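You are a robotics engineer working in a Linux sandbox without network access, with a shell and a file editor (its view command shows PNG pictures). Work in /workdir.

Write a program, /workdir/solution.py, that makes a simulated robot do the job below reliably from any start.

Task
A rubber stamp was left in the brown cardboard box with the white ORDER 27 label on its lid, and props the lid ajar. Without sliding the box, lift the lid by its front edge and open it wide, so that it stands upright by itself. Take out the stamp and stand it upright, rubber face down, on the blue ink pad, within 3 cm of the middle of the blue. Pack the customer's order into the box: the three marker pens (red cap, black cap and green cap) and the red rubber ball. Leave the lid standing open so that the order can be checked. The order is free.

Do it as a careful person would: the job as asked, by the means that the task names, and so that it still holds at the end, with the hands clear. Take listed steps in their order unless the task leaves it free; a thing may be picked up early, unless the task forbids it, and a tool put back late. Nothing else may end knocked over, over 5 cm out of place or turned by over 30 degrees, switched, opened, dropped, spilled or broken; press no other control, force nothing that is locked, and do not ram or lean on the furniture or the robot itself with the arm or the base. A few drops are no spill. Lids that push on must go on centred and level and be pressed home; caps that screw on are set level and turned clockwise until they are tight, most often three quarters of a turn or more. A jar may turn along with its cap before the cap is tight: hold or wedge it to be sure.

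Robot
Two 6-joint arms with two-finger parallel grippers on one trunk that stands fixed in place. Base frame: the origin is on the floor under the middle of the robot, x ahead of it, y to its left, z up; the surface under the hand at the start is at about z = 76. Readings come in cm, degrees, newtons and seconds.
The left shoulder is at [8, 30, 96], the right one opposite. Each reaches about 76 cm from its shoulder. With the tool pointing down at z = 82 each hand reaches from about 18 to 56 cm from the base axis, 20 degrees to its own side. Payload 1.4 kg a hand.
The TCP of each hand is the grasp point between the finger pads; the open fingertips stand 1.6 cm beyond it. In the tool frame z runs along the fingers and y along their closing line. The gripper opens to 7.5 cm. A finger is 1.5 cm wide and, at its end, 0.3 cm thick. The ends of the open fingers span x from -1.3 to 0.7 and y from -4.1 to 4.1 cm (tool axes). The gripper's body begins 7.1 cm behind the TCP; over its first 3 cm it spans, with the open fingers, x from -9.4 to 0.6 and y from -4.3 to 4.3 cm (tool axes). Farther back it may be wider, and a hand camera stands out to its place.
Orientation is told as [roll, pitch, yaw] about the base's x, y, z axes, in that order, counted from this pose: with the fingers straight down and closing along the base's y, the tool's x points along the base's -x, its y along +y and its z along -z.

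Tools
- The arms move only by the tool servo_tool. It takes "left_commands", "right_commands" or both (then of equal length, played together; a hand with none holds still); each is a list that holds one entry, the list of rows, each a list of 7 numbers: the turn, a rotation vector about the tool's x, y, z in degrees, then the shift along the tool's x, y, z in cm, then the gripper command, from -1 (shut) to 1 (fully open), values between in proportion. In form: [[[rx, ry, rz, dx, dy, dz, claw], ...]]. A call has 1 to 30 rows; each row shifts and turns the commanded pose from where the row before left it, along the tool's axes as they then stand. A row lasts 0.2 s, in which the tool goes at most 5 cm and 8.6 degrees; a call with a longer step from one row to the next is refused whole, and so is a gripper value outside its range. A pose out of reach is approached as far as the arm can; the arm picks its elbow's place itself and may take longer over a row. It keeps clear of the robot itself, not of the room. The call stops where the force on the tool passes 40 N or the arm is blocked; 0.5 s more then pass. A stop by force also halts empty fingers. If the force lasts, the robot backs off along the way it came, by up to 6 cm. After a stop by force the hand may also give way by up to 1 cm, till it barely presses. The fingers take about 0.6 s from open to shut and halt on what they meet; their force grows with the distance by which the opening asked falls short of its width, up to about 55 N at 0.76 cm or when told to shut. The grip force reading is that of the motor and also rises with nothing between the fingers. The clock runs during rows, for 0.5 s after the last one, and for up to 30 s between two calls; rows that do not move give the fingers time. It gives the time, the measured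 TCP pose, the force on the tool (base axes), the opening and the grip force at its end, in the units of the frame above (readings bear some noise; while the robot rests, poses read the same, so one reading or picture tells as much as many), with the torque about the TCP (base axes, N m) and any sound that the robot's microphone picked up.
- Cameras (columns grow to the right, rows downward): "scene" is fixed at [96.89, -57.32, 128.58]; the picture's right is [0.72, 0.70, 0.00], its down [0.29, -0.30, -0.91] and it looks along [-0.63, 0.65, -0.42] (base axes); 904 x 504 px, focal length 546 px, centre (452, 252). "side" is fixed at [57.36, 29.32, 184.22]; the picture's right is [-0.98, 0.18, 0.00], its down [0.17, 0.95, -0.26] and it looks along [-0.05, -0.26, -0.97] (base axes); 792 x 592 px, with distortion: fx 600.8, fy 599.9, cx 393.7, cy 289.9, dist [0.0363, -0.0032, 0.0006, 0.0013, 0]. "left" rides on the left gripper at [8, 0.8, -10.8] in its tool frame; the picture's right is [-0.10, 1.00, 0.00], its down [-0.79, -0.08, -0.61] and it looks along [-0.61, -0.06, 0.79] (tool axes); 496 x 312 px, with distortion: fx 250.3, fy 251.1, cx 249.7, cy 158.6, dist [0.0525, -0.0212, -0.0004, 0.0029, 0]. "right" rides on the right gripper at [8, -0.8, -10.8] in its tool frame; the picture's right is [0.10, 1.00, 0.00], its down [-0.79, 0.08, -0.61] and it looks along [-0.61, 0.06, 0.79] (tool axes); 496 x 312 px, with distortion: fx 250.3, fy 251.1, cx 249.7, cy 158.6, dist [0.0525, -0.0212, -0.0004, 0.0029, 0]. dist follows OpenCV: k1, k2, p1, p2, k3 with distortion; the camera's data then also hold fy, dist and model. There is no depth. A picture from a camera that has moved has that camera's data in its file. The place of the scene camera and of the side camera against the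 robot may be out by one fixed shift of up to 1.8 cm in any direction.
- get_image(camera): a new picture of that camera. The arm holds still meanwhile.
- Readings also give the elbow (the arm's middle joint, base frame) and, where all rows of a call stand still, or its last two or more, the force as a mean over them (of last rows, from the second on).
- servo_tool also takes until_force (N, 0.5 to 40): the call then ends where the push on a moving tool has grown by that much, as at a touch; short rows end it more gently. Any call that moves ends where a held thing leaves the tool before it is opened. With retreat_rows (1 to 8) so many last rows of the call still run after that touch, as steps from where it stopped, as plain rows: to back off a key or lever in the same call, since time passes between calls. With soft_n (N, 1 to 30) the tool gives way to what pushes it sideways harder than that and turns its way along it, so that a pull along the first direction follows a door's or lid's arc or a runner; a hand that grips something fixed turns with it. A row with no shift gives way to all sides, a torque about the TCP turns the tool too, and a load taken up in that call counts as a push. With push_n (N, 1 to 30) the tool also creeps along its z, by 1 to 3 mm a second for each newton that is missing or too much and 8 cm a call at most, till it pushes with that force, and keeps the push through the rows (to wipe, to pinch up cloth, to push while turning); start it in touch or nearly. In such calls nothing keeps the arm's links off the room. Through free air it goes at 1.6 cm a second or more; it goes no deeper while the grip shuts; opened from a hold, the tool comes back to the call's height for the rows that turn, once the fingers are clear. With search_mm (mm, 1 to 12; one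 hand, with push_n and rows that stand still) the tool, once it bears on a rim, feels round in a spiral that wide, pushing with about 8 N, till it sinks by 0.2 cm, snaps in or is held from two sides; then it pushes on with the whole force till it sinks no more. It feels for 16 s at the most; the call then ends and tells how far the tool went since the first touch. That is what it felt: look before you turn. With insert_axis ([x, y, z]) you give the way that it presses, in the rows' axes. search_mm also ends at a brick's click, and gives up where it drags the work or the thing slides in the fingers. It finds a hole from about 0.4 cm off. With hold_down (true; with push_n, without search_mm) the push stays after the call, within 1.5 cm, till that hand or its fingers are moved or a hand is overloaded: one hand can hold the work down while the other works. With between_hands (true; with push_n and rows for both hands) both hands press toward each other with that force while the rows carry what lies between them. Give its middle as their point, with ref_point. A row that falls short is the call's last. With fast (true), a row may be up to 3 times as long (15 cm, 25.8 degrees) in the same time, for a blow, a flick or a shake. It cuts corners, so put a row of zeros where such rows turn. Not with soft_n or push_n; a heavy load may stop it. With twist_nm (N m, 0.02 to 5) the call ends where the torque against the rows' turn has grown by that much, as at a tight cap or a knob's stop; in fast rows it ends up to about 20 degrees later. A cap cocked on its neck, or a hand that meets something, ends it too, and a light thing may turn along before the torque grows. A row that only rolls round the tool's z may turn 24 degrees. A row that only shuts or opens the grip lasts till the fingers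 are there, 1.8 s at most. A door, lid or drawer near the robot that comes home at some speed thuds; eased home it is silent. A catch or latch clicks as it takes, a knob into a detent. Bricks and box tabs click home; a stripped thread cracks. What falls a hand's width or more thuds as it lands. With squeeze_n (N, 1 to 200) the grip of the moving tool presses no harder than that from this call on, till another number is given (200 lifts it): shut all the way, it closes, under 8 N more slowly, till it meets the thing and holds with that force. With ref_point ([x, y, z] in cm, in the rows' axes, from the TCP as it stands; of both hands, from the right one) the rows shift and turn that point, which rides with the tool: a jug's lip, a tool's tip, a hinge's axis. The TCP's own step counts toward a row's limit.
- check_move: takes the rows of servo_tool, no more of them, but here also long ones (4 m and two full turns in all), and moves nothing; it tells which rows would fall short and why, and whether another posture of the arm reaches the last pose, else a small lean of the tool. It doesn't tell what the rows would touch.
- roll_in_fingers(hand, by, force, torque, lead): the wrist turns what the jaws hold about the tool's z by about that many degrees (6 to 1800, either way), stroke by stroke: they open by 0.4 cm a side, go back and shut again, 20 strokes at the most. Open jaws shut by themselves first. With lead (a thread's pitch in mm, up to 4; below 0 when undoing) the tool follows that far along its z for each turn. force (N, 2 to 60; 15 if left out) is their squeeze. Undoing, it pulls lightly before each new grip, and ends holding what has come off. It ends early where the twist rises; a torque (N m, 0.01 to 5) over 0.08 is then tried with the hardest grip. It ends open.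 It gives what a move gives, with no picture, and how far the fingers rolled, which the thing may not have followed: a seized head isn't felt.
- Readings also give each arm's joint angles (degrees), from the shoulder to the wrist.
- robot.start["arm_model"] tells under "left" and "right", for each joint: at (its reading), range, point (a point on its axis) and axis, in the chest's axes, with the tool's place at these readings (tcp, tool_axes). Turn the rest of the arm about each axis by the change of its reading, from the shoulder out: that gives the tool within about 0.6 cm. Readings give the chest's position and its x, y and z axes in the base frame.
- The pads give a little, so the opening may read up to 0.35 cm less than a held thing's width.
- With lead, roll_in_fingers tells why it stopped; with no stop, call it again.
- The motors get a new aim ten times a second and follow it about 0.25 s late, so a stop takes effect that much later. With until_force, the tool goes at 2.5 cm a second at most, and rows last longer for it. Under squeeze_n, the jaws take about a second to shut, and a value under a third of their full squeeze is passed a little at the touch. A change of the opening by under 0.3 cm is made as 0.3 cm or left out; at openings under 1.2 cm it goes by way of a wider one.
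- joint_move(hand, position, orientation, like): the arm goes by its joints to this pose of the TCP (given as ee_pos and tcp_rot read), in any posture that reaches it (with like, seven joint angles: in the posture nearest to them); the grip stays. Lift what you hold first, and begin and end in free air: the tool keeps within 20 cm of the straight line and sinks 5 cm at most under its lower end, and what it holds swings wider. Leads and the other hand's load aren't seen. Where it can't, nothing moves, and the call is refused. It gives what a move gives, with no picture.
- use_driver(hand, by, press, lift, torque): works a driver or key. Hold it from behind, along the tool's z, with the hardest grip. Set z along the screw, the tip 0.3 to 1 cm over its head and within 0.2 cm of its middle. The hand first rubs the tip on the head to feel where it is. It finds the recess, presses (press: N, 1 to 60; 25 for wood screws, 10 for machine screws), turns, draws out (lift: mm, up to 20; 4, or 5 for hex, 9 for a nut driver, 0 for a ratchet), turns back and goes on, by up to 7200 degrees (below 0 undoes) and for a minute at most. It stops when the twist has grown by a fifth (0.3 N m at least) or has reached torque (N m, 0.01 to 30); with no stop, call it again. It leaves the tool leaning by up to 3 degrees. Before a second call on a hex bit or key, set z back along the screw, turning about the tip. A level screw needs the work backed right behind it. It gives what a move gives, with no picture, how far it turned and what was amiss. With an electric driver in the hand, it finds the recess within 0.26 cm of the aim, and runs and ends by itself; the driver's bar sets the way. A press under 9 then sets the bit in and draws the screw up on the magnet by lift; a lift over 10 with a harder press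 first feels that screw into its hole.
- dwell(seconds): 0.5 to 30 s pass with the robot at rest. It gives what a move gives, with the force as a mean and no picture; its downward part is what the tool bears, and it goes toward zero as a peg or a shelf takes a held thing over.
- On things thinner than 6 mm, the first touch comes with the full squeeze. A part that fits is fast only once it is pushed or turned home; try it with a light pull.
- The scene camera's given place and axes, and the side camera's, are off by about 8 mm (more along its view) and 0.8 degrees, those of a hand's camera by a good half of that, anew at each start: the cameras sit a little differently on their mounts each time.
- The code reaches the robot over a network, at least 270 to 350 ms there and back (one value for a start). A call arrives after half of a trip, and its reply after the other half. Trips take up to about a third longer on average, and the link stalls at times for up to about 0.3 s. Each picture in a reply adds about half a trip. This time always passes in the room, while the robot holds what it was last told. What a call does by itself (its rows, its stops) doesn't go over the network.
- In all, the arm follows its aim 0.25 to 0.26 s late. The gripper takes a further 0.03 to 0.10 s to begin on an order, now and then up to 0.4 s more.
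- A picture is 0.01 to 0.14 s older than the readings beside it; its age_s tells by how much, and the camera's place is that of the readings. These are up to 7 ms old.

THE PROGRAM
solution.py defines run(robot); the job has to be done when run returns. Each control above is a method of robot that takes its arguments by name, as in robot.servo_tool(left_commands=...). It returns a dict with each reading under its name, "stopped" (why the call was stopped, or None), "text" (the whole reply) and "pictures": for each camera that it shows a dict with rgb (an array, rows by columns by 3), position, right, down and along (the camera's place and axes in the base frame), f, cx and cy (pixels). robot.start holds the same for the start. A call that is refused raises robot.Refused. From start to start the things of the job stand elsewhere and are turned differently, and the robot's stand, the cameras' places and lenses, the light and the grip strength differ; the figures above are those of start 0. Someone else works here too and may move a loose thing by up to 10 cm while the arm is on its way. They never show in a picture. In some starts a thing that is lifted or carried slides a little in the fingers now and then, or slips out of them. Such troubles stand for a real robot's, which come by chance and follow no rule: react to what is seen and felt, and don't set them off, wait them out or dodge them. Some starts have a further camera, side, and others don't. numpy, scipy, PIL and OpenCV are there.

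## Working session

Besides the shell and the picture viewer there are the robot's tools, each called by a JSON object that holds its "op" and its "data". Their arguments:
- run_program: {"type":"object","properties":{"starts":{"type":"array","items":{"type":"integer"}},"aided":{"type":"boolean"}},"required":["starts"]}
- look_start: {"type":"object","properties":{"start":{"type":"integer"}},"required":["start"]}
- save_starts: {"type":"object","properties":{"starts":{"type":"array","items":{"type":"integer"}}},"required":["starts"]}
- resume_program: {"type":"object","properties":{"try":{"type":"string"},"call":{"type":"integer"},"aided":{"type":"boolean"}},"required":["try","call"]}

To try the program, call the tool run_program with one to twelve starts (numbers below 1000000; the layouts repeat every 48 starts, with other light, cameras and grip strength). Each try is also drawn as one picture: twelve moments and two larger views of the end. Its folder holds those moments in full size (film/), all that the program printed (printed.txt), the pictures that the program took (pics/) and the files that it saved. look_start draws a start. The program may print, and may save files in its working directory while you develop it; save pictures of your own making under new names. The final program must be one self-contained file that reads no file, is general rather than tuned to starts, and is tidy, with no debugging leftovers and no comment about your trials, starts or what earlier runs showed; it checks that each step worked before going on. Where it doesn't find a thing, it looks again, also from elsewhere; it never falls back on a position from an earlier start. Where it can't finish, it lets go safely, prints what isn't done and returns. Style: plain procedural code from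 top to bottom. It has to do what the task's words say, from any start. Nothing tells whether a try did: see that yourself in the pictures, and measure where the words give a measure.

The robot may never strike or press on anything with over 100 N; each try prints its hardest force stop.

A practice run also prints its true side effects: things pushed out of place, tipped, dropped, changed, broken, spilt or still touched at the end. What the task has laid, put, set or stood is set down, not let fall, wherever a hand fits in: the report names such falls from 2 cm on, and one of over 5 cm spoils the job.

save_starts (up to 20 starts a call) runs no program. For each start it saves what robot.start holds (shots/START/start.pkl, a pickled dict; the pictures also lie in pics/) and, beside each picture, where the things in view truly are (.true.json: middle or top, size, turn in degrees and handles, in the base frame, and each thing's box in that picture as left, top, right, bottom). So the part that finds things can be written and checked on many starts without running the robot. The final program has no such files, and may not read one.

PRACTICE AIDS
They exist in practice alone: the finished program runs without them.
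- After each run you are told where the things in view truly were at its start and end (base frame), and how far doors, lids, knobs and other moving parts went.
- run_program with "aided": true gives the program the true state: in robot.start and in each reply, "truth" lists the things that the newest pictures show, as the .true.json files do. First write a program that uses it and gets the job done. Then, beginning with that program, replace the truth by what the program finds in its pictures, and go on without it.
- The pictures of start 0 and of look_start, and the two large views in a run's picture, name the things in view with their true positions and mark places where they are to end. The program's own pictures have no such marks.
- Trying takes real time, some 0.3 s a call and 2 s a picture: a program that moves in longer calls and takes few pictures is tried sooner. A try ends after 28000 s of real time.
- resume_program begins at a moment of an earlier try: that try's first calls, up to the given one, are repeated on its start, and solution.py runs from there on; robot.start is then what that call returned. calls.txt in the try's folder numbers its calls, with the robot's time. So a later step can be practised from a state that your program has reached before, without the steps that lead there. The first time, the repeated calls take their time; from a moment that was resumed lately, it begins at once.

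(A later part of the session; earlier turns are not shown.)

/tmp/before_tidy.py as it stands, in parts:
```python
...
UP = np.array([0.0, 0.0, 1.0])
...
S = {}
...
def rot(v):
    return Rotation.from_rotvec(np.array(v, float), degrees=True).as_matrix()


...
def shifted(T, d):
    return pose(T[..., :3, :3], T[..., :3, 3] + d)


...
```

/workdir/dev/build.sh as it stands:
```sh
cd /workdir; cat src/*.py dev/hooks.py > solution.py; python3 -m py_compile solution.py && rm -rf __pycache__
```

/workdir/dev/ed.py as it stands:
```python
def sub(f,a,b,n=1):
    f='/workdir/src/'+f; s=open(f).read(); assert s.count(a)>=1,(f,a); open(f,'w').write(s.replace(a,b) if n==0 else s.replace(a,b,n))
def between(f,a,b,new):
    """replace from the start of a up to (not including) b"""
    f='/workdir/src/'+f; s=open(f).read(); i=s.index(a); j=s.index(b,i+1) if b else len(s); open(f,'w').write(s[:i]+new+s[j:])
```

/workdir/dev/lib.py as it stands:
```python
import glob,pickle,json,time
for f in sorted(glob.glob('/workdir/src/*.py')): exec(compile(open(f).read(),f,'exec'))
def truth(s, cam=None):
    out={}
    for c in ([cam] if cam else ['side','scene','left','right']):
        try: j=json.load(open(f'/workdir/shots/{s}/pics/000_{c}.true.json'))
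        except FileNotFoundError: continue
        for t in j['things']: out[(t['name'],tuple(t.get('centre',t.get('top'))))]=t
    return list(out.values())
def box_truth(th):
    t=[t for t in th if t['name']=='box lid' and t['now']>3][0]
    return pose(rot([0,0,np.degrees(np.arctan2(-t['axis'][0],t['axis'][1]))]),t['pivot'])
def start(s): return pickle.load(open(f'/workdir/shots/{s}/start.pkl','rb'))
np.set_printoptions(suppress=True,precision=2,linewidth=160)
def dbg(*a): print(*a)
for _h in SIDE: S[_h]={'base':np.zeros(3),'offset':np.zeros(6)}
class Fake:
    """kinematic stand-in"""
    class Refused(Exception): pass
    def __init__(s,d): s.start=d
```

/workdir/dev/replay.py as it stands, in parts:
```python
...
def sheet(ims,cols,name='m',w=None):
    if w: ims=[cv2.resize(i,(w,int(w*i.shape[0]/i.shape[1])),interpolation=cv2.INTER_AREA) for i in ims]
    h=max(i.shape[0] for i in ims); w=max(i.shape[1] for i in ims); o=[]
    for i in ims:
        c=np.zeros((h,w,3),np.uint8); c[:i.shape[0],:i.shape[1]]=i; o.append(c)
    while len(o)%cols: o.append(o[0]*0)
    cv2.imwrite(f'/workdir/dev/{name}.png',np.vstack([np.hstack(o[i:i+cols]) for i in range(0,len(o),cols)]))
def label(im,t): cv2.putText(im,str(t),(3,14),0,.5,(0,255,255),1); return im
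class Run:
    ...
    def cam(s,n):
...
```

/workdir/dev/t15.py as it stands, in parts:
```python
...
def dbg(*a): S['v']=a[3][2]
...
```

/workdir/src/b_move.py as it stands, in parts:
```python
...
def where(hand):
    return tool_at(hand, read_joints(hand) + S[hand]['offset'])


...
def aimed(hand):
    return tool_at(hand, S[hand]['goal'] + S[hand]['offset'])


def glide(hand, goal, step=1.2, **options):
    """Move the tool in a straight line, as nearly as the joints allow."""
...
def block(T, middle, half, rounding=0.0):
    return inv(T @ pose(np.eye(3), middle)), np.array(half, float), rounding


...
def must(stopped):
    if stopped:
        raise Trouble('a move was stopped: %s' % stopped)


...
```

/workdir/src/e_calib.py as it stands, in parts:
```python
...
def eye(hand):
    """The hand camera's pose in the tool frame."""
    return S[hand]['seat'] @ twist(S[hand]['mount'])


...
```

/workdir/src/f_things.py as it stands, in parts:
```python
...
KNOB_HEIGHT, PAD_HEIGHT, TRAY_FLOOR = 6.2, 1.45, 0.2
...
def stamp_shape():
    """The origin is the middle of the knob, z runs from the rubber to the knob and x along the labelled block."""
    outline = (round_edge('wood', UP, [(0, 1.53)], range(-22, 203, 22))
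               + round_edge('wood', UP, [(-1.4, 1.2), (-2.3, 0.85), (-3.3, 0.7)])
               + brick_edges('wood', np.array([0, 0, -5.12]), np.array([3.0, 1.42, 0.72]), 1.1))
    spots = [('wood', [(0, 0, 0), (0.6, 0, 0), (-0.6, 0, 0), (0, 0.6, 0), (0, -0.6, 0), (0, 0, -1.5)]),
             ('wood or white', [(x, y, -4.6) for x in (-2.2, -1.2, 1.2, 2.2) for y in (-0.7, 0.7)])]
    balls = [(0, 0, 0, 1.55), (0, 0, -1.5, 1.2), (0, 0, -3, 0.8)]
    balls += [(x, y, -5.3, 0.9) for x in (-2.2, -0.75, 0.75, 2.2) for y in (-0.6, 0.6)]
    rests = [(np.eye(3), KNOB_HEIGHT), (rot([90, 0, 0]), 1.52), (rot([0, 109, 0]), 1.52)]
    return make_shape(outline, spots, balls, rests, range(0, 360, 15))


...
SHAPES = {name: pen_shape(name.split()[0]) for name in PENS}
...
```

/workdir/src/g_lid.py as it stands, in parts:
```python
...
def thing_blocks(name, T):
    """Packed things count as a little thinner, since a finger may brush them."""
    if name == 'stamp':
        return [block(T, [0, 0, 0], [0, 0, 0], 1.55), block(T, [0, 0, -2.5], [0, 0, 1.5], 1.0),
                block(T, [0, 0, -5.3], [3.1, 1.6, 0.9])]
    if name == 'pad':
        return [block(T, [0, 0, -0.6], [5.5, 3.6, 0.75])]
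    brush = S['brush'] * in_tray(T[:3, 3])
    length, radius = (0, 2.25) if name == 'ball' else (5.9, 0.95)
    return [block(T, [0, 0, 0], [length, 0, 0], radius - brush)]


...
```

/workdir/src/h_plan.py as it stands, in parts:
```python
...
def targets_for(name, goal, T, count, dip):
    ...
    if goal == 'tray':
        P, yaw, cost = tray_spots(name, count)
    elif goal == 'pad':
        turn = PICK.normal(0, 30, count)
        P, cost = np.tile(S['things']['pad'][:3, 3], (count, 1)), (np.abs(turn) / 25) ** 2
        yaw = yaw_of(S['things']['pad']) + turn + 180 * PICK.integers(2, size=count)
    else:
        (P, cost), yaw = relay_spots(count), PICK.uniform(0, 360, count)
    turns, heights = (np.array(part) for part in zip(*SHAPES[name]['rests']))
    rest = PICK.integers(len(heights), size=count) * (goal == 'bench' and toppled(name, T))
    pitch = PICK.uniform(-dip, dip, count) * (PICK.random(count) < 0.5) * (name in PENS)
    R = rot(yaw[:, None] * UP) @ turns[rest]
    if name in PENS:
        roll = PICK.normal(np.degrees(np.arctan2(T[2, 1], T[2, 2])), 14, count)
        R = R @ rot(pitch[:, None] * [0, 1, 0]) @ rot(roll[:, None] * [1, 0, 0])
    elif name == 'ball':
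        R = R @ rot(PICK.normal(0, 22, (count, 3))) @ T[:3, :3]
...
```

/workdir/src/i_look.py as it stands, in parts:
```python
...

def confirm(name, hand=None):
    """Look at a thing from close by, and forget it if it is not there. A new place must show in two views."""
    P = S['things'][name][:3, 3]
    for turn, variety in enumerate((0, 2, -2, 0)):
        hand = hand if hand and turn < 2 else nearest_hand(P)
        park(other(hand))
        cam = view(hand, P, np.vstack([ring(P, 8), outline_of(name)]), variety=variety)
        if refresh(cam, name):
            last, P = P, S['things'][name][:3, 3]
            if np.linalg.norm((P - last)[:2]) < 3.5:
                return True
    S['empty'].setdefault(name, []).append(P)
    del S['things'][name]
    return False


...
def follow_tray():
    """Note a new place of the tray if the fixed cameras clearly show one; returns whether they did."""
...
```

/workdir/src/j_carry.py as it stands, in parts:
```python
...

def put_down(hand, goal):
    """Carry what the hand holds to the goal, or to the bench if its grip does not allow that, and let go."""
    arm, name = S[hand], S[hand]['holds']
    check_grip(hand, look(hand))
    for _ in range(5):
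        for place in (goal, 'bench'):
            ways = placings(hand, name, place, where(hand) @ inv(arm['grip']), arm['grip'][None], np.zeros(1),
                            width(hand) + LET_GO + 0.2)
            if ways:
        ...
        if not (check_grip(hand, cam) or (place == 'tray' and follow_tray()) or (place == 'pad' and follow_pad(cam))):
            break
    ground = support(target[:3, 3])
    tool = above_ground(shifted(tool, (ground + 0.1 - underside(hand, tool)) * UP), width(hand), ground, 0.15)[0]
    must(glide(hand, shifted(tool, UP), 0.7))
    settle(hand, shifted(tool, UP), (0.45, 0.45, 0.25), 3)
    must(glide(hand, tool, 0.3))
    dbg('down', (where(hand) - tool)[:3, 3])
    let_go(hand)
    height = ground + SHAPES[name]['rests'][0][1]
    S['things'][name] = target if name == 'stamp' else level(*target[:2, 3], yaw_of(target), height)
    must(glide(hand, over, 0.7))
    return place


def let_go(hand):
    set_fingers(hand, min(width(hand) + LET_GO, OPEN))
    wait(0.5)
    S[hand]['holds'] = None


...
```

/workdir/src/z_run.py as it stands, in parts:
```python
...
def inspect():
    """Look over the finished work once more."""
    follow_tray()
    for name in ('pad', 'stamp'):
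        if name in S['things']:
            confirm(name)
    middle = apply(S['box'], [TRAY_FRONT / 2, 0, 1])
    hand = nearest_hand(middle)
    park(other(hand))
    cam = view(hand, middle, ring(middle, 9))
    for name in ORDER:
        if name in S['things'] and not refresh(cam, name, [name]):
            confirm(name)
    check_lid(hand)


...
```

View /workdir/dev/m.png

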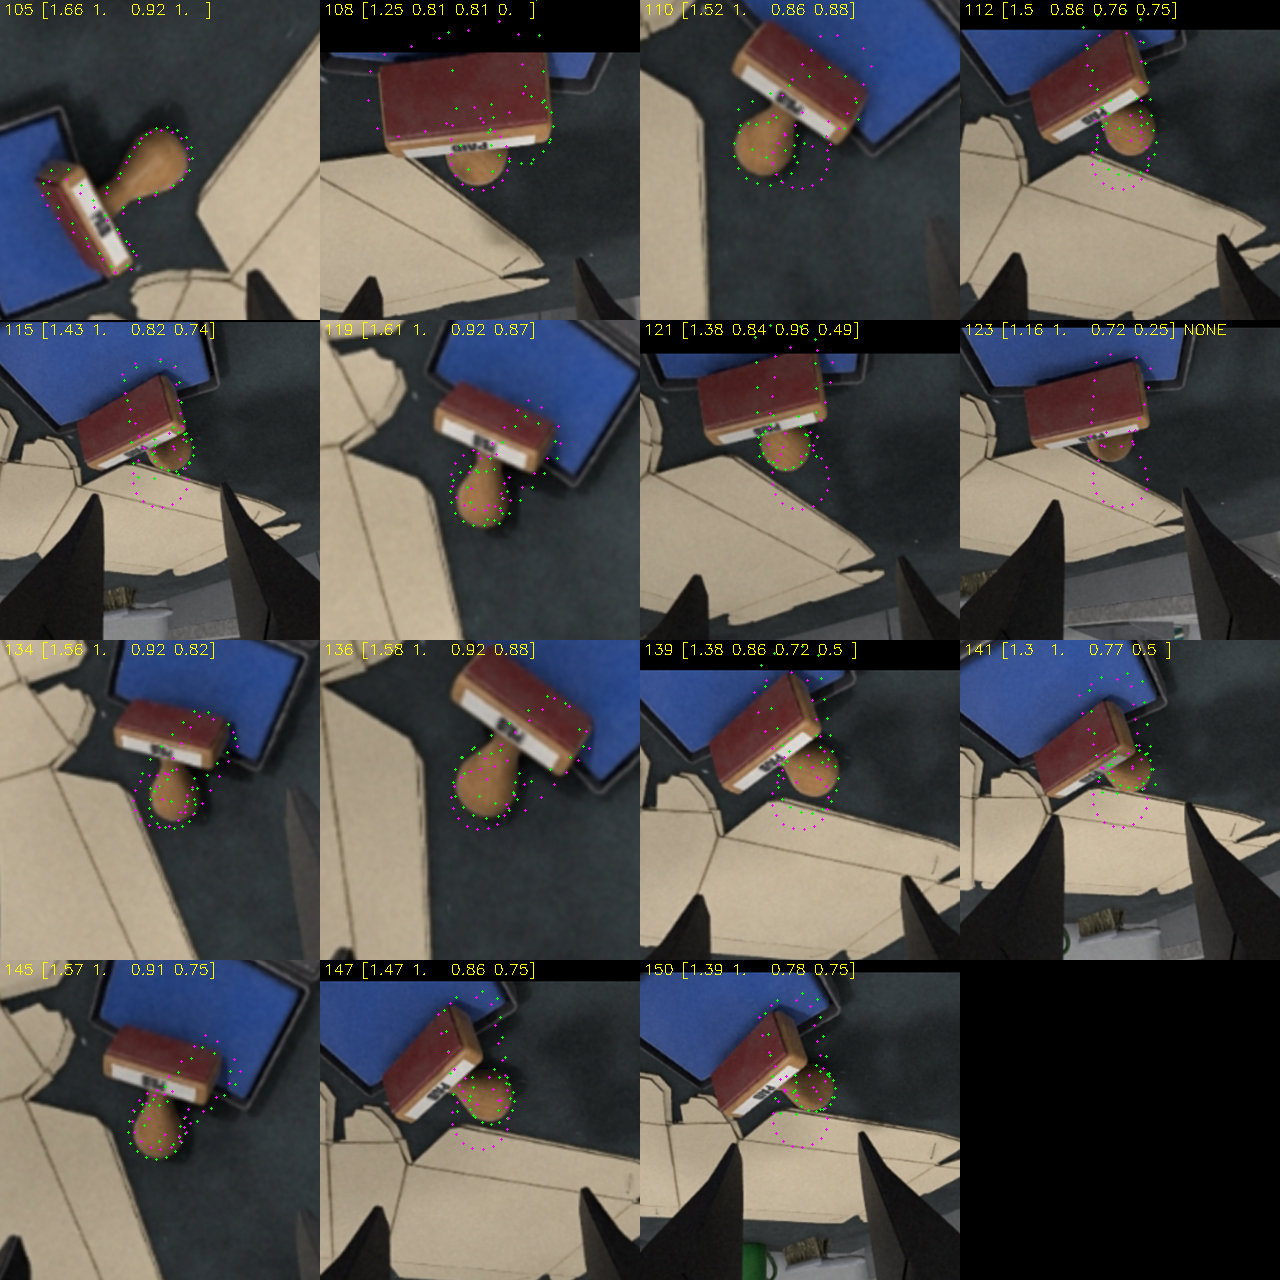

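```bash
cd /workdir; cat > dev/t34.py <<'E'
exec(open('/workdir/dev/replay.py').read())
import sys
R=Run(sys.argv[1]); a,b=map(int,sys.argv[2].split('-')); h=sys.argv[3]; ims=[]
for i in range(a,b+1):
    n,k,o=R.L[i-1]; tr=[(t['name'],t.get('centre',t.get('middle')),t.get('tilt',t.get('tipped',''))) for t in o.get('truth') or [] if 'stamp' in t['name']]
    print(i,n,o.get(h+'_ee_pos'),o.get(h+'_tcp_rot'),o.get(h+'_width'),o.get(h+'_wrist_force'),tr if n=='get_image' else '',[l for l in o['text'].split('\n') if 'sound' in l.lower()])
    if n=='get_image':
        c=R.cam(i); ims.append(label(c['rgb'][:,:,::-1].astype(np.uint8).copy(),i))
sheet(ims,2)
E
python dev/t34.py 029_start213 78-96 left | cut -c1-200
```

```text
78 get_image None None None None [('rubber stamp', [64.0, -10.0, 80.1], 0)] []
79 servo_tool [63.32, -10.68, 83.76] [-7.7, -69.4, 3.0] 5.99 [-11.6, 10.2, 2.8]  []
80 servo_tool [63.47, -10.63, 83.78] [-8.0, -69.3, 3.1] 2.99 [-2.8, 2.1, 0.8]  []
81 servo_tool [63.25, -10.43, 90.58] [-5.3, -68.3, 0.5] 2.99 [7.1, -7.1, -1.9]  []
82 get_image None None None None [('rubber stamp', [63.7, -10.1, 86.7], 2)] []
83 servo_tool [61.0, 33.26, 90.14] [-9.7, -72.1, 47.6] 2.99 [6.0, 0.7, -4.0]  []
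84 servo_tool [55.97, 40.54, 89.21] [-7.3, -71.6, 54.1] 2.99 [7.2, -0.5, -3.4]  []
85 get_image None None None None [('rubber stamp', [56.5, 40.5, 85.8], 2)] []
86 get_image None None None None [('rubber stamp', [56.5, 40.5, 85.8], 2)] []
87 get_image None None None None [('rubber stamp', [56.5, 40.5, 85.8], 2)] []
88 servo_tool [55.88, 40.63, 85.83] [-6.9, -71.4, 53.8] 2.99 [-0.6, -0.5, 2.0]  []
89 servo_tool [56.44, 40.53, 86.18] [-10.0, -72.0, 56.6] 2.99 [-0.9, 0.4, 2.4]  []
90 servo_tool [56.62, 40.61, 85.38] [-12.2, -72.4, 58.7] 2.99 [-0.2, -0.7, 1.7]  []
91 servo_tool [56.61, 40.64, 85.38] [-12.1, -72.4, 58.7] 4.39 [0.0, -0.2, 1.0]  []
92 dwell [56.61, 40.64, 85.38] [-12.1, -72.4, 58.7] 4.39 [-1.0, -2.0, 1.7]  []
93 servo_tool [56.54, 40.66, 89.88] [-12.8, -72.5, 59.4] 4.39 [4.2, 0.4, -5.1]  []
94 servo_tool [56.52, 40.56, 89.84] [-11.9, -72.3, 58.5] 7.49 [-2.0, 0.5, -3.8]  []
95 servo_tool [52.25, 37.85, 102.77] [-25.3, 7.0, 114.9] 7.49 [0.9, 0.1, -1.1]  []
96 get_image None None None None [('rubber stamp', [60.6, 45.8, 78.3], 109)] []
```

View /workdir/dev/m.png

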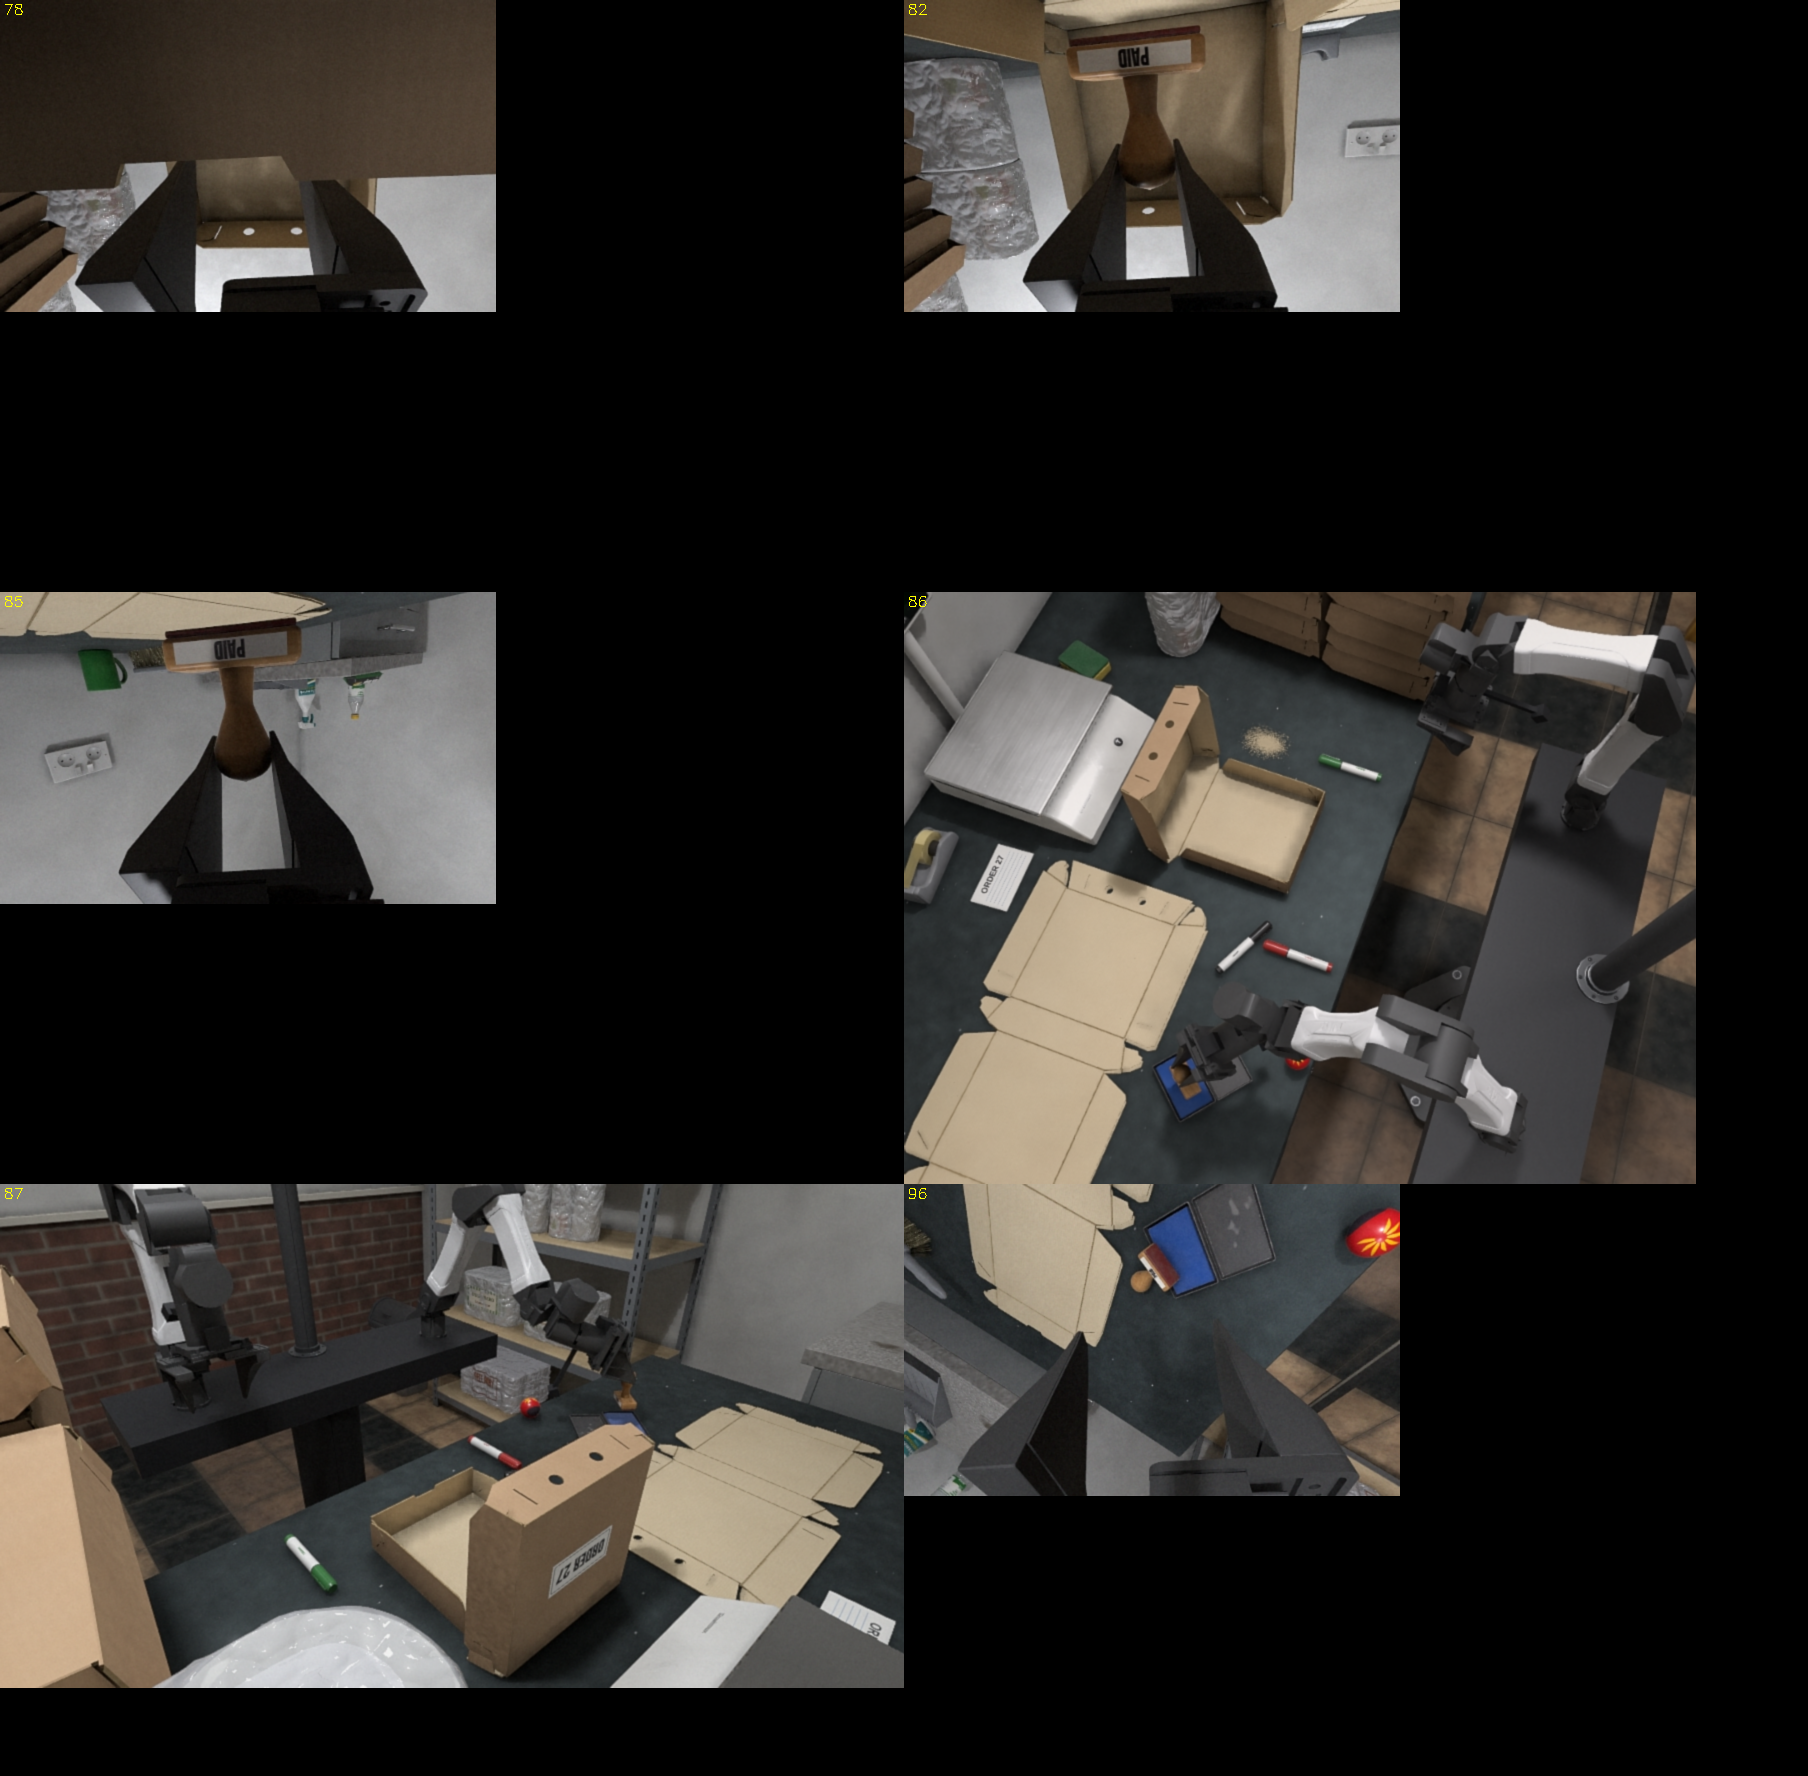

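```bash
cd /workdir; cat > solution.py <<'E'
def run(robot):
    for c in ('side','scene'):
        o=robot.get_image(camera=c)
        print([(t['centre'],t.get('tilt')) for t in o['truth'] if 'stamp' in t['name']])
E
sed -n '/^def clearance/,$p' src/b_move.py
```

```text
def clearance(hand, T, opening, blocks, load=None, landing=False):
    """Least distance of the arm (and of a load, given as balls in the tool frame) from the blocks and the table.

    In a landing the fingers may come near the table."""
    P, radii = body_balls(hand, T, opening)
    if load is not None:
        P, radii = np.concatenate([P, apply(T, load[:, :3])], -2), np.r_[radii, load[:, 3]]
    leeway = 2.0 * landing * (radii < 0.7)
    return np.minimum(gap_to(blocks, P, radii), (P[..., 2] - radii + leeway).min(-1) - TABLE)


def other(hand):
    return 'left' if hand == 'right' else 'right'


def arm_blocks(hand, parked=False):
    T = home(hand) if parked else where(hand)
    return ([block(np.eye(4), p, [4.3] * 3) for p in body_balls(hand, T, OPEN)[0][-7:]]
            + [block(T, [-4.2, 0, -6.5], [5.2, 6, 8]), block(T, [6, 0, -12], [4.5, 2.5, 2.5])])


def robot_blocks(hand, parked=False):
    """The other arm, where it is or where it will be parked, the trunk and this arm's own shoulder."""
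    return ([(T, half, 1.5) for T, half, _ in arm_blocks(other(hand), parked)]
            + [block(np.eye(4), [2, 0, 85], [12, 40, 4.5]), block(np.eye(4), [0, 0, 110], [5, 5, 40]),
               block(np.eye(4), arm_root(hand), [3, 3, 8], 1.5)])


def joint_way(hand, stops, step=3.0):
    """Poses along straight lines in joint space through the stops, with a gentle start and end."""
    q = joints(hand, np.asarray(stops))
    fine = np.vstack([q[:1]] + [np.linspace(a, b, 41)[1:] for a, b in zip(q, q[1:])])
    T = tool_at(hand, fine)
    turn = np.linalg.norm(rotvec(np.swapaxes(T[:-1, :3, :3], 1, 2) @ T[1:, :3, :3]), axis=1)
    shift = np.linalg.norm(np.diff(T[:, :3, 3], axis=0), axis=1)
    length = np.r_[0, np.cumsum(np.hypot(shift / step, turn / (2.2 * step)) + 1e-9)]
    n = int(np.ceil(length[-1])) + 2
    pace = np.cumsum(np.minimum(np.minimum(np.arange(1, n + 1), np.arange(n, 0, -1)), 3))
    return tool_at(hand, np.stack([np.interp(pace / pace[-1] * length[-1], length, fine[:, j]) for j in range(6)], -1))


def home(hand):
    """The left hand parks farther out, to let the right one reach across."""
    return pose(tool_axes(30, 10, 0), [27, 42, 98]) if hand == 'left' else pose(tool_axes(0, 10, 0), [30, -32, 97])


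def raised(hand, T, up, back):
    """A reachable pose higher up and nearer to the shoulder, tipped forward if the wrist needs it."""
    out = unit((T[:3, 3] - arm_root(hand)) * [1, 1, 0])
    for tip in (0, 10, 20, 30, 45):
        R = pose(rot(tip * np.cross(out, UP)) @ T[:3, :3], T[:3, 3] + up * UP - back * out)
        if slack(hand, R) > 1:
            return R
    return None


def way_cost(hand, stops, loaded):
    """The length of a way in degrees. A load may slip, so it is best kept low and over the bench."""
    length = np.abs(np.diff(joints(hand, stops), axis=0)).max(1).sum()
    if not loaded:
        return length
    x, _, z = apply(inv(S['box']), stops[:, :3, 3]).T
    return length + 15 * (min(x[0], x[-1], TRAY_FRONT - 6) - x.min()).clip(0) + 3 * z.max()


def route(hand, start, goal, blocks, load=None):
    """The shortest of a few ways that keeps clear of everything, or None."""
    opening = width(hand)
    ends = clearance(hand, np.array([start, goal]), opening, blocks, load)
    lifts = ((5, 0), (10, 0), (8, 8), (16, 4), (12, 16))
    outs, ins = ([[]] + [[T] for T in (raised(hand, end, *l) for l in lifts) if T is not None] for end in (start, goal))
    ways = [[start] + a + via + b + [goal] for a in outs for b in ins for via in ([], [home(hand)])]
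    ways.sort(key=lambda way: way_cost(hand, np.array(way), load is not None))
    for margin in (3.5, 2.0):
        for way in ways:
            path = joint_way(hand, way, 1.5)
            near = [gap - 0.4 + 0.3 * np.linalg.norm(path[:, :3, 3] - T[:3, 3], axis=1)
                    for gap, T in zip(ends, (start, goal))]
            if (clearance(hand, path, opening, blocks, load) > np.minimum(margin, np.minimum(*near))).all():
                return way
    return None


def travel(hand, goal, step=3.0):
    """Go to a pose through free air."""
    if slack(hand, goal) < -1:
        raise Trouble('a pose is out of reach of the %s arm' % hand)
    way = route(hand, aimed(hand), goal, scene_blocks() + robot_blocks(hand), load_of(hand))
    if way is None:
        raise Trouble('no clear way for the %s arm' % hand)
    must(follow(hand, joint_way(hand, way, step)))
    if np.linalg.norm((where(hand) - goal)[:3, 3]) > 1.5:
        settle(hand, goal, 1.5, 1)


def must(stopped):
    if stopped:
        raise Trouble('a move was stopped: %s' % stopped)


def park(hand):
    if np.abs(aimed(hand) - home(hand)).max() > 0.1:
        travel(hand, home(hand))


def park_both():
    for hand in sorted(SIDE, key=lambda hand: -where(hand)[2, 3]):
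        park(hand)
```

{"op": "resume_program", "data": {"try": "029_start213", "call": 92, "aided": true}}

```text
start 213: the program ran to its end; ended at 271 s after 2 calls; force stops 0; side effects: stamp tipped; rubber stamp was let fall 3 cm into its place; picture: runs/030_start213/film.png
truly, at the start (base frame, cm): box lid middle [65.3, -10.0, 82.3], turned to 7.7 degrees (shut 0.0, open 98.0); ink pad top [57.5, 41.0, 77.4], turned 140.0 degrees; marker pen middle [47.0, 12.0, 76.9], turned 0.0 degrees; marker pen middle [57.0, 14.0, 76.9], turned -115.0 degrees; marker pen middle [51.0, -30.0, 76.9], turned 0.0 degrees; rubber ball middle [40.4, 29.8, 78.2], turned 79.0 degrees; ink pad middle [55.2, 38.2, 76.8], turned 140.0 degrees; lid right flap middle [67.8, 25.9, 76.1], turned to 0.0 degrees (shut 73.0, open 0.0); lid right flap middle [68.3, 25.4, 76.3], turned to 0.0 degrees (shut 73.0, open 0.0); order box middle [64.9, -10.0, 78.9], turned 0.0 degrees; lid right back tab middle [68.1, 40.7, 76.1], turned to 0.0 degrees (shut 88.0, open 0.0); lid right back tab middle [68.4, 40.2, 76.3], turned to 0.0 degrees (shut 88.0, open 0.0); lid right corner tab middle [67.7, 12.3, 76.1], turned to 0.0 degrees (shut 85.0, open 0.0); lid right corner tab middle [68.3, 11.8, 76.3], turned to 0.0 degrees (shut 85.0, open 0.0); box lid middle [51.9, -64.4, 93.6], turned to -0.0 degrees (shut 0.0, open 98.0); box lid middle [52.0, -65.3, 87.2], turned to -0.0 degrees (shut 0.0, open 98.0)
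truly, at the end (base frame, cm): box lid middle [81.6, -10.0, 88.1], turned to 91.2 degrees (shut 0.0, open 98.0); rubber stamp middle [60.6, 45.8, 78.3], turned -28.0 degrees; ink pad top [57.5, 41.0, 77.4], turned 140.0 degrees; marker pen middle [47.0, 12.0, 76.9], turned 0.0 degrees; order box tray top [65.0, -10.0, 76.2], turned 0.0 degrees; marker pen middle [57.0, 14.0, 76.9], turned -115.0 degrees; marker pen middle [51.0, -30.0, 76.9], turned 0.0 degrees; rubber ball middle [40.4, 29.8, 78.2], turned 79.0 degrees; ink pad middle [55.2, 38.2, 76.8], turned 140.0 degrees; lid right back tab middle [68.1, 40.7, 76.1], turned to 0.0 degrees (shut 88.0, open 0.0); lid right back tab middle [68.4, 40.2, 76.3], turned to 0.0 degrees (shut 88.0, open 0.0); lid right flap middle [67.8, 25.9, 76.1], turned to 0.0 degrees (shut 73.0, open 0.0); lid right flap middle [68.3, 25.4, 76.3], turned to 0.0 degrees (shut 73.0, open 0.0); tray right flap middle [69.0, 56.0, 76.3], turned to -0.0 degrees (shut 90.0, open 0.0); tray right flap middle [68.8, 56.5, 76.1], turned to 0.0 degrees (shut 90.0, open 0.0); lid back flap middle [82.2, 41.2, 76.1], turned to -0.0 degrees (shut 98.0, open 0.0)
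truly, parts that move: box lid turns from 0 (shut) to 98 (open) degrees: 7.7 at the start, 7.7 to 91.3 on the way, 91.2 at the end; lid right flap turns from 73 (shut) to 0 (open) degrees: 0 at the start, 0 to 0 on the way, 0 at the end; lid right flap turns from 73 (shut) to 0 (open) degrees: 0 at the start, 0 to 0 on the way, 0 at the end; lid right back tab turns from 88 (shut) to 0 (open) degrees: 0 at the start, 0 to 0 on the way, 0 at the end; lid right back tab turns from 88 (shut) to 0 (open) degrees: 0 at the start, 0 to 0 on the way, 0 at the end; lid right corner tab turns from 85 (shut) to 0 (open) degrees: 0 at the start, 0 to 0 on the way, 0 at the end; lid right corner tab turns from 85 (shut) to 0 (open) degrees: 0 at the start, 0 to 0 on the way, 0 at the end; box lid turns from 0 (shut) to 98 (open) degrees: -0 at the start, -0 to -0 on the way, -0 at the end
[([60.6, 45.8, 78.3], 109)]
[([60.6, 45.8, 78.3], 109)]
```

```bash
cd /workdir; cat > solution.py <<'E'
def run(robot):
    def show(t):
        o=robot.get_image(camera='side')
        print(t,[(t['centre'],t.get('tilt')) for t in o['truth'] if 'stamp' in t['name']])
    show('start'); robot.get_image(camera='left')
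    for i in range(8):
        o=robot.servo_tool(left_commands=[[[0,0,0,0.19,0,0.06,-1]]*2+[[0,0,0,0,0,0,-1]]*3])
        print(o['left_ee_pos'],o['left_tcp_rot'],o['left_wrist_force'],o['left_torque']); show(i)
E
```

```text
(no output)
```

{"op": "resume_program", "data": {"try": "029_start213", "call": 90, "aided": true}}

```text
start 213: the program ran to its end; ended at 288 s after 18 calls; force stops 0; side effects: stamp is still touched; picture: runs/031_start213/film.png
truly, at the start (base frame, cm): box lid middle [65.3, -10.0, 82.3], turned to 7.7 degrees (shut 0.0, open 98.0); ink pad top [57.5, 41.0, 77.4], turned 140.0 degrees; marker pen middle [47.0, 12.0, 76.9], turned 0.0 degrees; marker pen middle [57.0, 14.0, 76.9], turned -115.0 degrees; marker pen middle [51.0, -30.0, 76.9], turned 0.0 degrees; rubber ball middle [40.4, 29.8, 78.2], turned 79.0 degrees; ink pad middle [55.2, 38.2, 76.8], turned 140.0 degrees; lid right flap middle [67.8, 25.9, 76.1], turned to 0.0 degrees (shut 73.0, open 0.0); lid right flap middle [68.3, 25.4, 76.3], turned to 0.0 degrees (shut 73.0, open 0.0); order box middle [64.9, -10.0, 78.9], turned 0.0 degrees; lid right back tab middle [68.1, 40.7, 76.1], turned to 0.0 degrees (shut 88.0, open 0.0); lid right back tab middle [68.4, 40.2, 76.3], turned to 0.0 degrees (shut 88.0, open 0.0); lid right corner tab middle [67.7, 12.3, 76.1], turned to 0.0 degrees (shut 85.0, open 0.0); lid right corner tab middle [68.3, 11.8, 76.3], turned to 0.0 degrees (shut 85.0, open 0.0); box lid middle [51.9, -64.4, 93.6], turned to -0.0 degrees (shut 0.0, open 98.0); box lid middle [52.0, -65.3, 87.2], turned to -0.0 degrees (shut 0.0, open 98.0)
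truly, at the end (base frame, cm): box lid middle [81.6, -10.0, 88.1], turned to 91.2 degrees (shut 0.0, open 98.0); rubber stamp middle [58.4, 41.1, 81.6], turned -37.0 degrees; ink pad top [57.5, 41.0, 77.4], turned 140.0 degrees; marker pen middle [47.0, 12.0, 76.9], turned 0.0 degrees; order box tray top [65.0, -10.0, 76.2], turned 0.0 degrees; marker pen middle [57.0, 14.0, 76.9], turned -115.0 degrees; marker pen middle [51.0, -30.0, 76.9], turned 0.0 degrees; rubber ball middle [40.4, 29.8, 78.2], turned 79.0 degrees; ink pad middle [55.2, 38.2, 76.8], turned 140.0 degrees; lid right back tab middle [68.1, 40.7, 76.1], turned to 0.0 degrees (shut 88.0, open 0.0); lid right back tab middle [68.4, 40.2, 76.3], turned to 0.0 degrees (shut 88.0, open 0.0); lid right flap middle [67.8, 25.9, 76.1], turned to 0.0 degrees (shut 73.0, open 0.0); lid right flap middle [68.3, 25.4, 76.3], turned to 0.0 degrees (shut 73.0, open 0.0); tray right flap middle [69.0, 56.0, 76.3], turned to -0.0 degrees (shut 90.0, open 0.0); tray right flap middle [68.8, 56.5, 76.1], turned to 0.0 degrees (shut 90.0, open 0.0); lid back flap middle [82.2, 41.2, 76.1], turned to -0.0 degrees (shut 98.0, open 0.0)
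truly, parts that move: box lid turns from 0 (shut) to 98 (open) degrees: 7.7 at the start, 7.7 to 91.3 on the way, 91.2 at the end; lid right flap turns from 73 (shut) to 0 (open) degrees: 0 at the start, 0 to 0 on the way, 0 at the end; lid right flap turns from 73 (shut) to 0 (open) degrees: 0 at the start, 0 to 0 on the way, 0 at the end; lid right back tab turns from 88 (shut) to 0 (open) degrees: 0 at the start, 0 to 0 on the way, 0 at the end; lid right back tab turns from 88 (shut) to 0 (open) degrees: 0 at the start, 0 to 0 on the way, 0 at the end; lid right corner tab turns from 85 (shut) to 0 (open) degrees: 0 at the start, 0 to 0 on the way, 0 at the end; lid right corner tab turns from 85 (shut) to 0 (open) degrees: 0 at the start, 0 to 0 on the way, 0 at the end; box lid turns from 0 (shut) to 98 (open) degrees: -0 at the start, -0 to -0 on the way, -0 at the end
start [([57.3, 40.6, 82.2], 4)]
[56.52, 40.63, 84.82] [-10.5, -72.0, 57.1] [-0.6, -0.7, 1.5] [0.04, 0.08, 0.0]
0 [([57.2, 40.6, 81.6], 3)]
[56.61, 40.61, 84.63] [-11.6, -72.3, 58.2] [-1.4, 0.5, 3.2] [0.01, 0.18, -0.07]
1 [([57.3, 40.6, 81.4], 3)]
[56.76, 40.63, 84.66] [-13.8, -72.7, 60.5] [-3.2, 0.1, 3.4] [0.01, 0.16, -0.02]
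2 [([57.5, 40.7, 81.5], 4)]
[56.89, 40.7, 84.67] [-15.8, -73.3, 62.7] [-2.5, -0.2, 3.3] [-0.01, 0.14, -0.03]
3 [([57.7, 40.8, 81.5], 5)]
[57.03, 40.78, 84.66] [-17.5, -73.7, 64.6] [-3.4, -0.1, 5.0] [-0.01, 0.19, -0.01]
4 [([57.8, 40.9, 81.5], 5)]
[57.24, 40.82, 84.66] [-19.7, -74.1, 66.9] [-4.4, -0.9, 5.5] [0.08, 0.16, -0.02]
5 [([58.1, 41.0, 81.5], 6)]
[57.36, 40.86, 84.66] [-22.0, -74.5, 69.3] [-3.5, 0.5, 5.8] [0.09, 0.2, 0.03]
6 [([58.2, 41.0, 81.6], 7)]
[57.54, 40.98, 84.66] [-24.2, -74.9, 71.6] [-3.0, -0.8, 6.6] [0.05, 0.24, -0.02]
7 [([58.4, 41.1, 81.6], 7)]
```

```bash
cd /workdir; cat > /tmp/e.py <<'E'
exec(open('/workdir/dev/ed.py').read())
sub('f_things.py','''    """The origin is the middle of the knob, z runs from the rubber to the knob and x along the labelled block."""''',
'''    """The origin is the middle of the knob, z runs from the rubber to the knob and x along the labelled block.

    It can stand, lie on a side or an end of the block, or lean on the pad with the block or the knob."""''')
sub('f_things.py','''    rests = [(np.eye(3), KNOB_HEIGHT), (rot([90, 0, 0]), 1.52), (rot([0, 109, 0]), 1.52)]
''','''    lying = ([90, 0, 0], [0, 109, 0], [108, 0, 0], [73, 0, 0])
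    rests = [(np.eye(3), KNOB_HEIGHT)] + [(rot(turn), 1.52) for turn in lying]
''')
sub('h_plan.py',"zip(*SHAPES[name]['rests']))","zip(*SHAPES[name]['rests'][:3]))")
sub('j_carry.py','''def put_down(hand, goal):''','''def touch_down(hand):
    """Go on down in small steps until the tool no longer follows, because its load is borne."""
    for _ in range(5):
        height = where(hand)[2, 3]
        must(glide(hand, shifted(aimed(hand), -0.4 * UP), 0.4))
        dbg('sank', height - where(hand)[2, 3])
        if height - where(hand)[2, 3] < 0.15:
            return


def put_down(hand, goal):''')
sub('j_carry.py','''    let_go(hand)
    height = ground''','''    if name == 'stamp':
        touch_down(hand)
    let_go(hand)
    height = ground''')
E
python /tmp/e.py; python dev/t15.py 029_start213:stamp:96-150
```

```text
(no output)
```

View /workdir/dev/m.png

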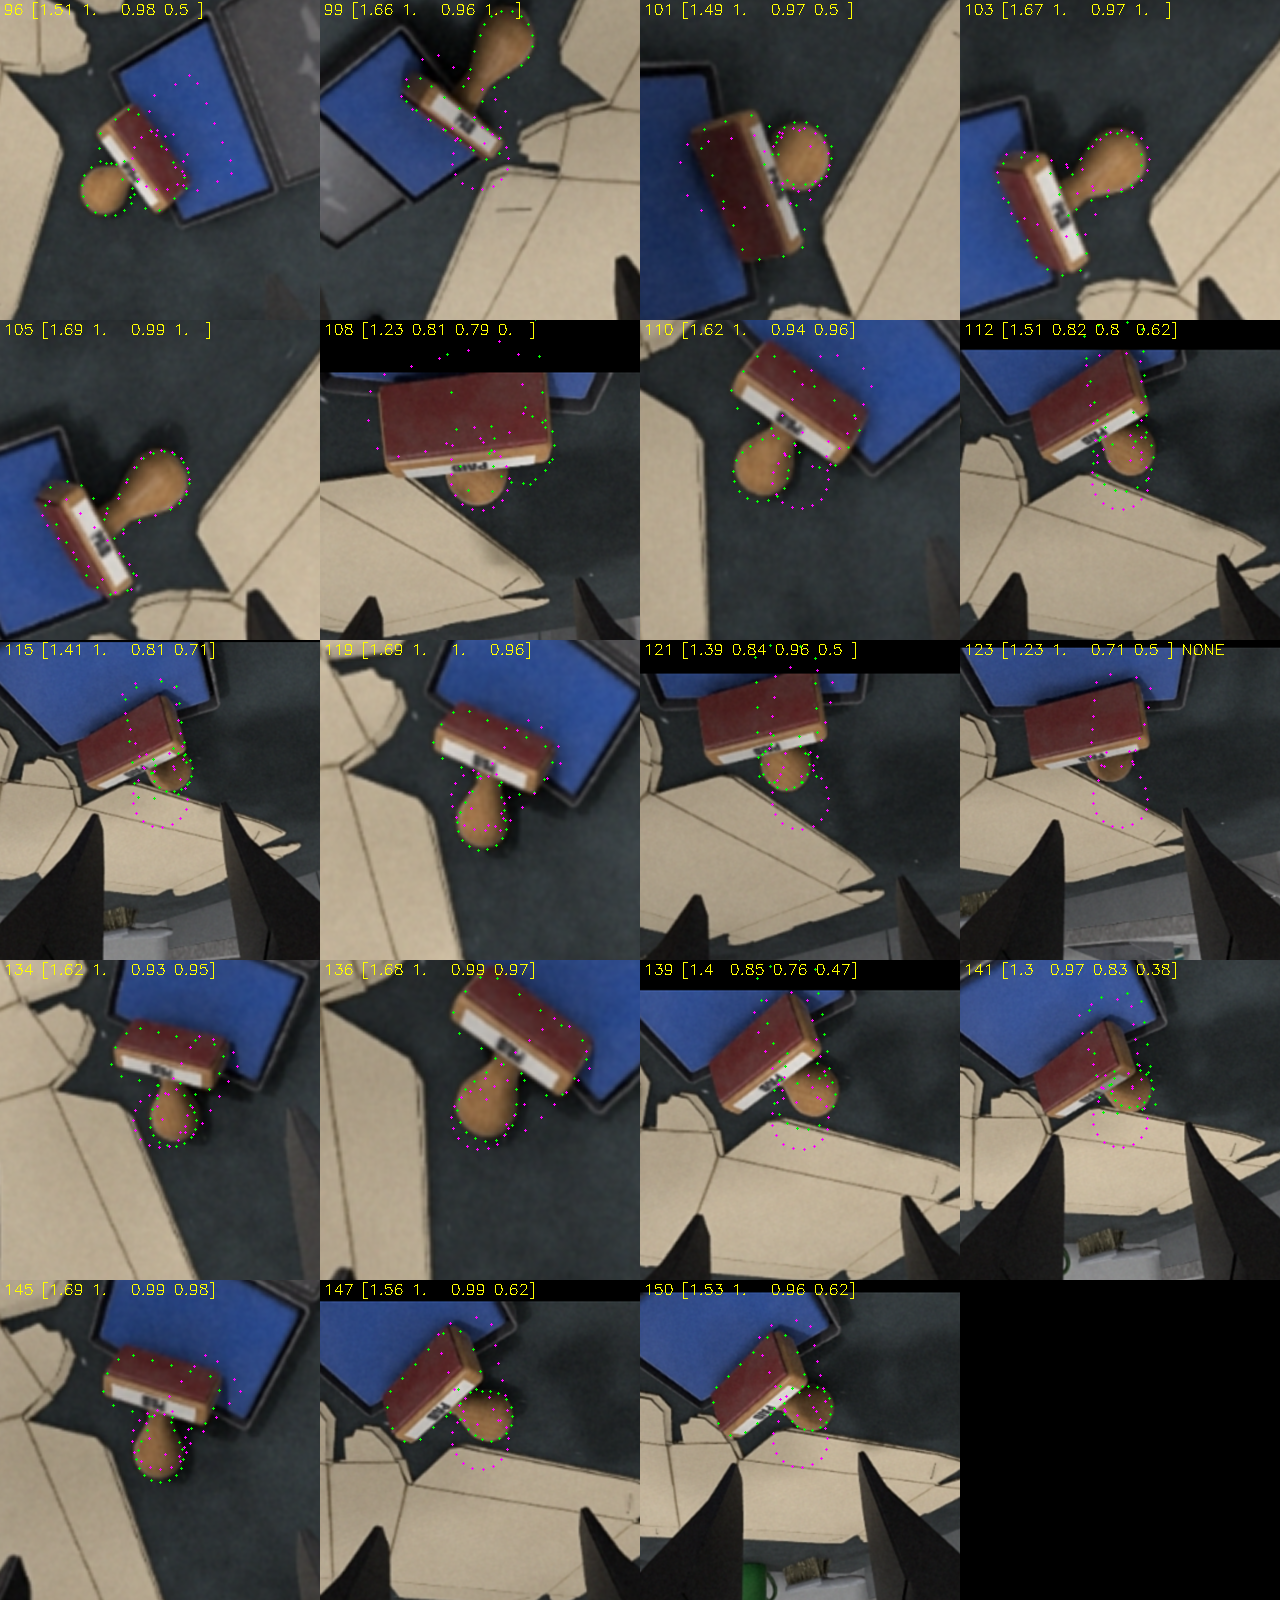

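```bash
cd /workdir; cat > /tmp/e.py <<'E'
exec(open('/workdir/dev/ed.py').read())
sub('i_look.py','def confirm(name, hand=None):','def confirm(name, hand=None, sides=(0, 2, -2, 0)):')
sub('i_look.py','enumerate((0, 2, -2, 0))','enumerate(sides)')
sub('z_run.py','''    """Look over the finished work once more."""
    follow_tray()
    for name in ('pad', 'stamp'):
        if name in S['things']:
            confirm(name)
''','''    """Look over the finished work once more, and at the stamp from a new side."""
    follow_tray()
    if 'pad' in S['things']:
        confirm('pad')
    if 'stamp' in S['things']:
        confirm('stamp', sides=(2, -2, 0, 0))
''')
E
python /tmp/e.py; sh dev/build.sh
```

```text
(no output)
```

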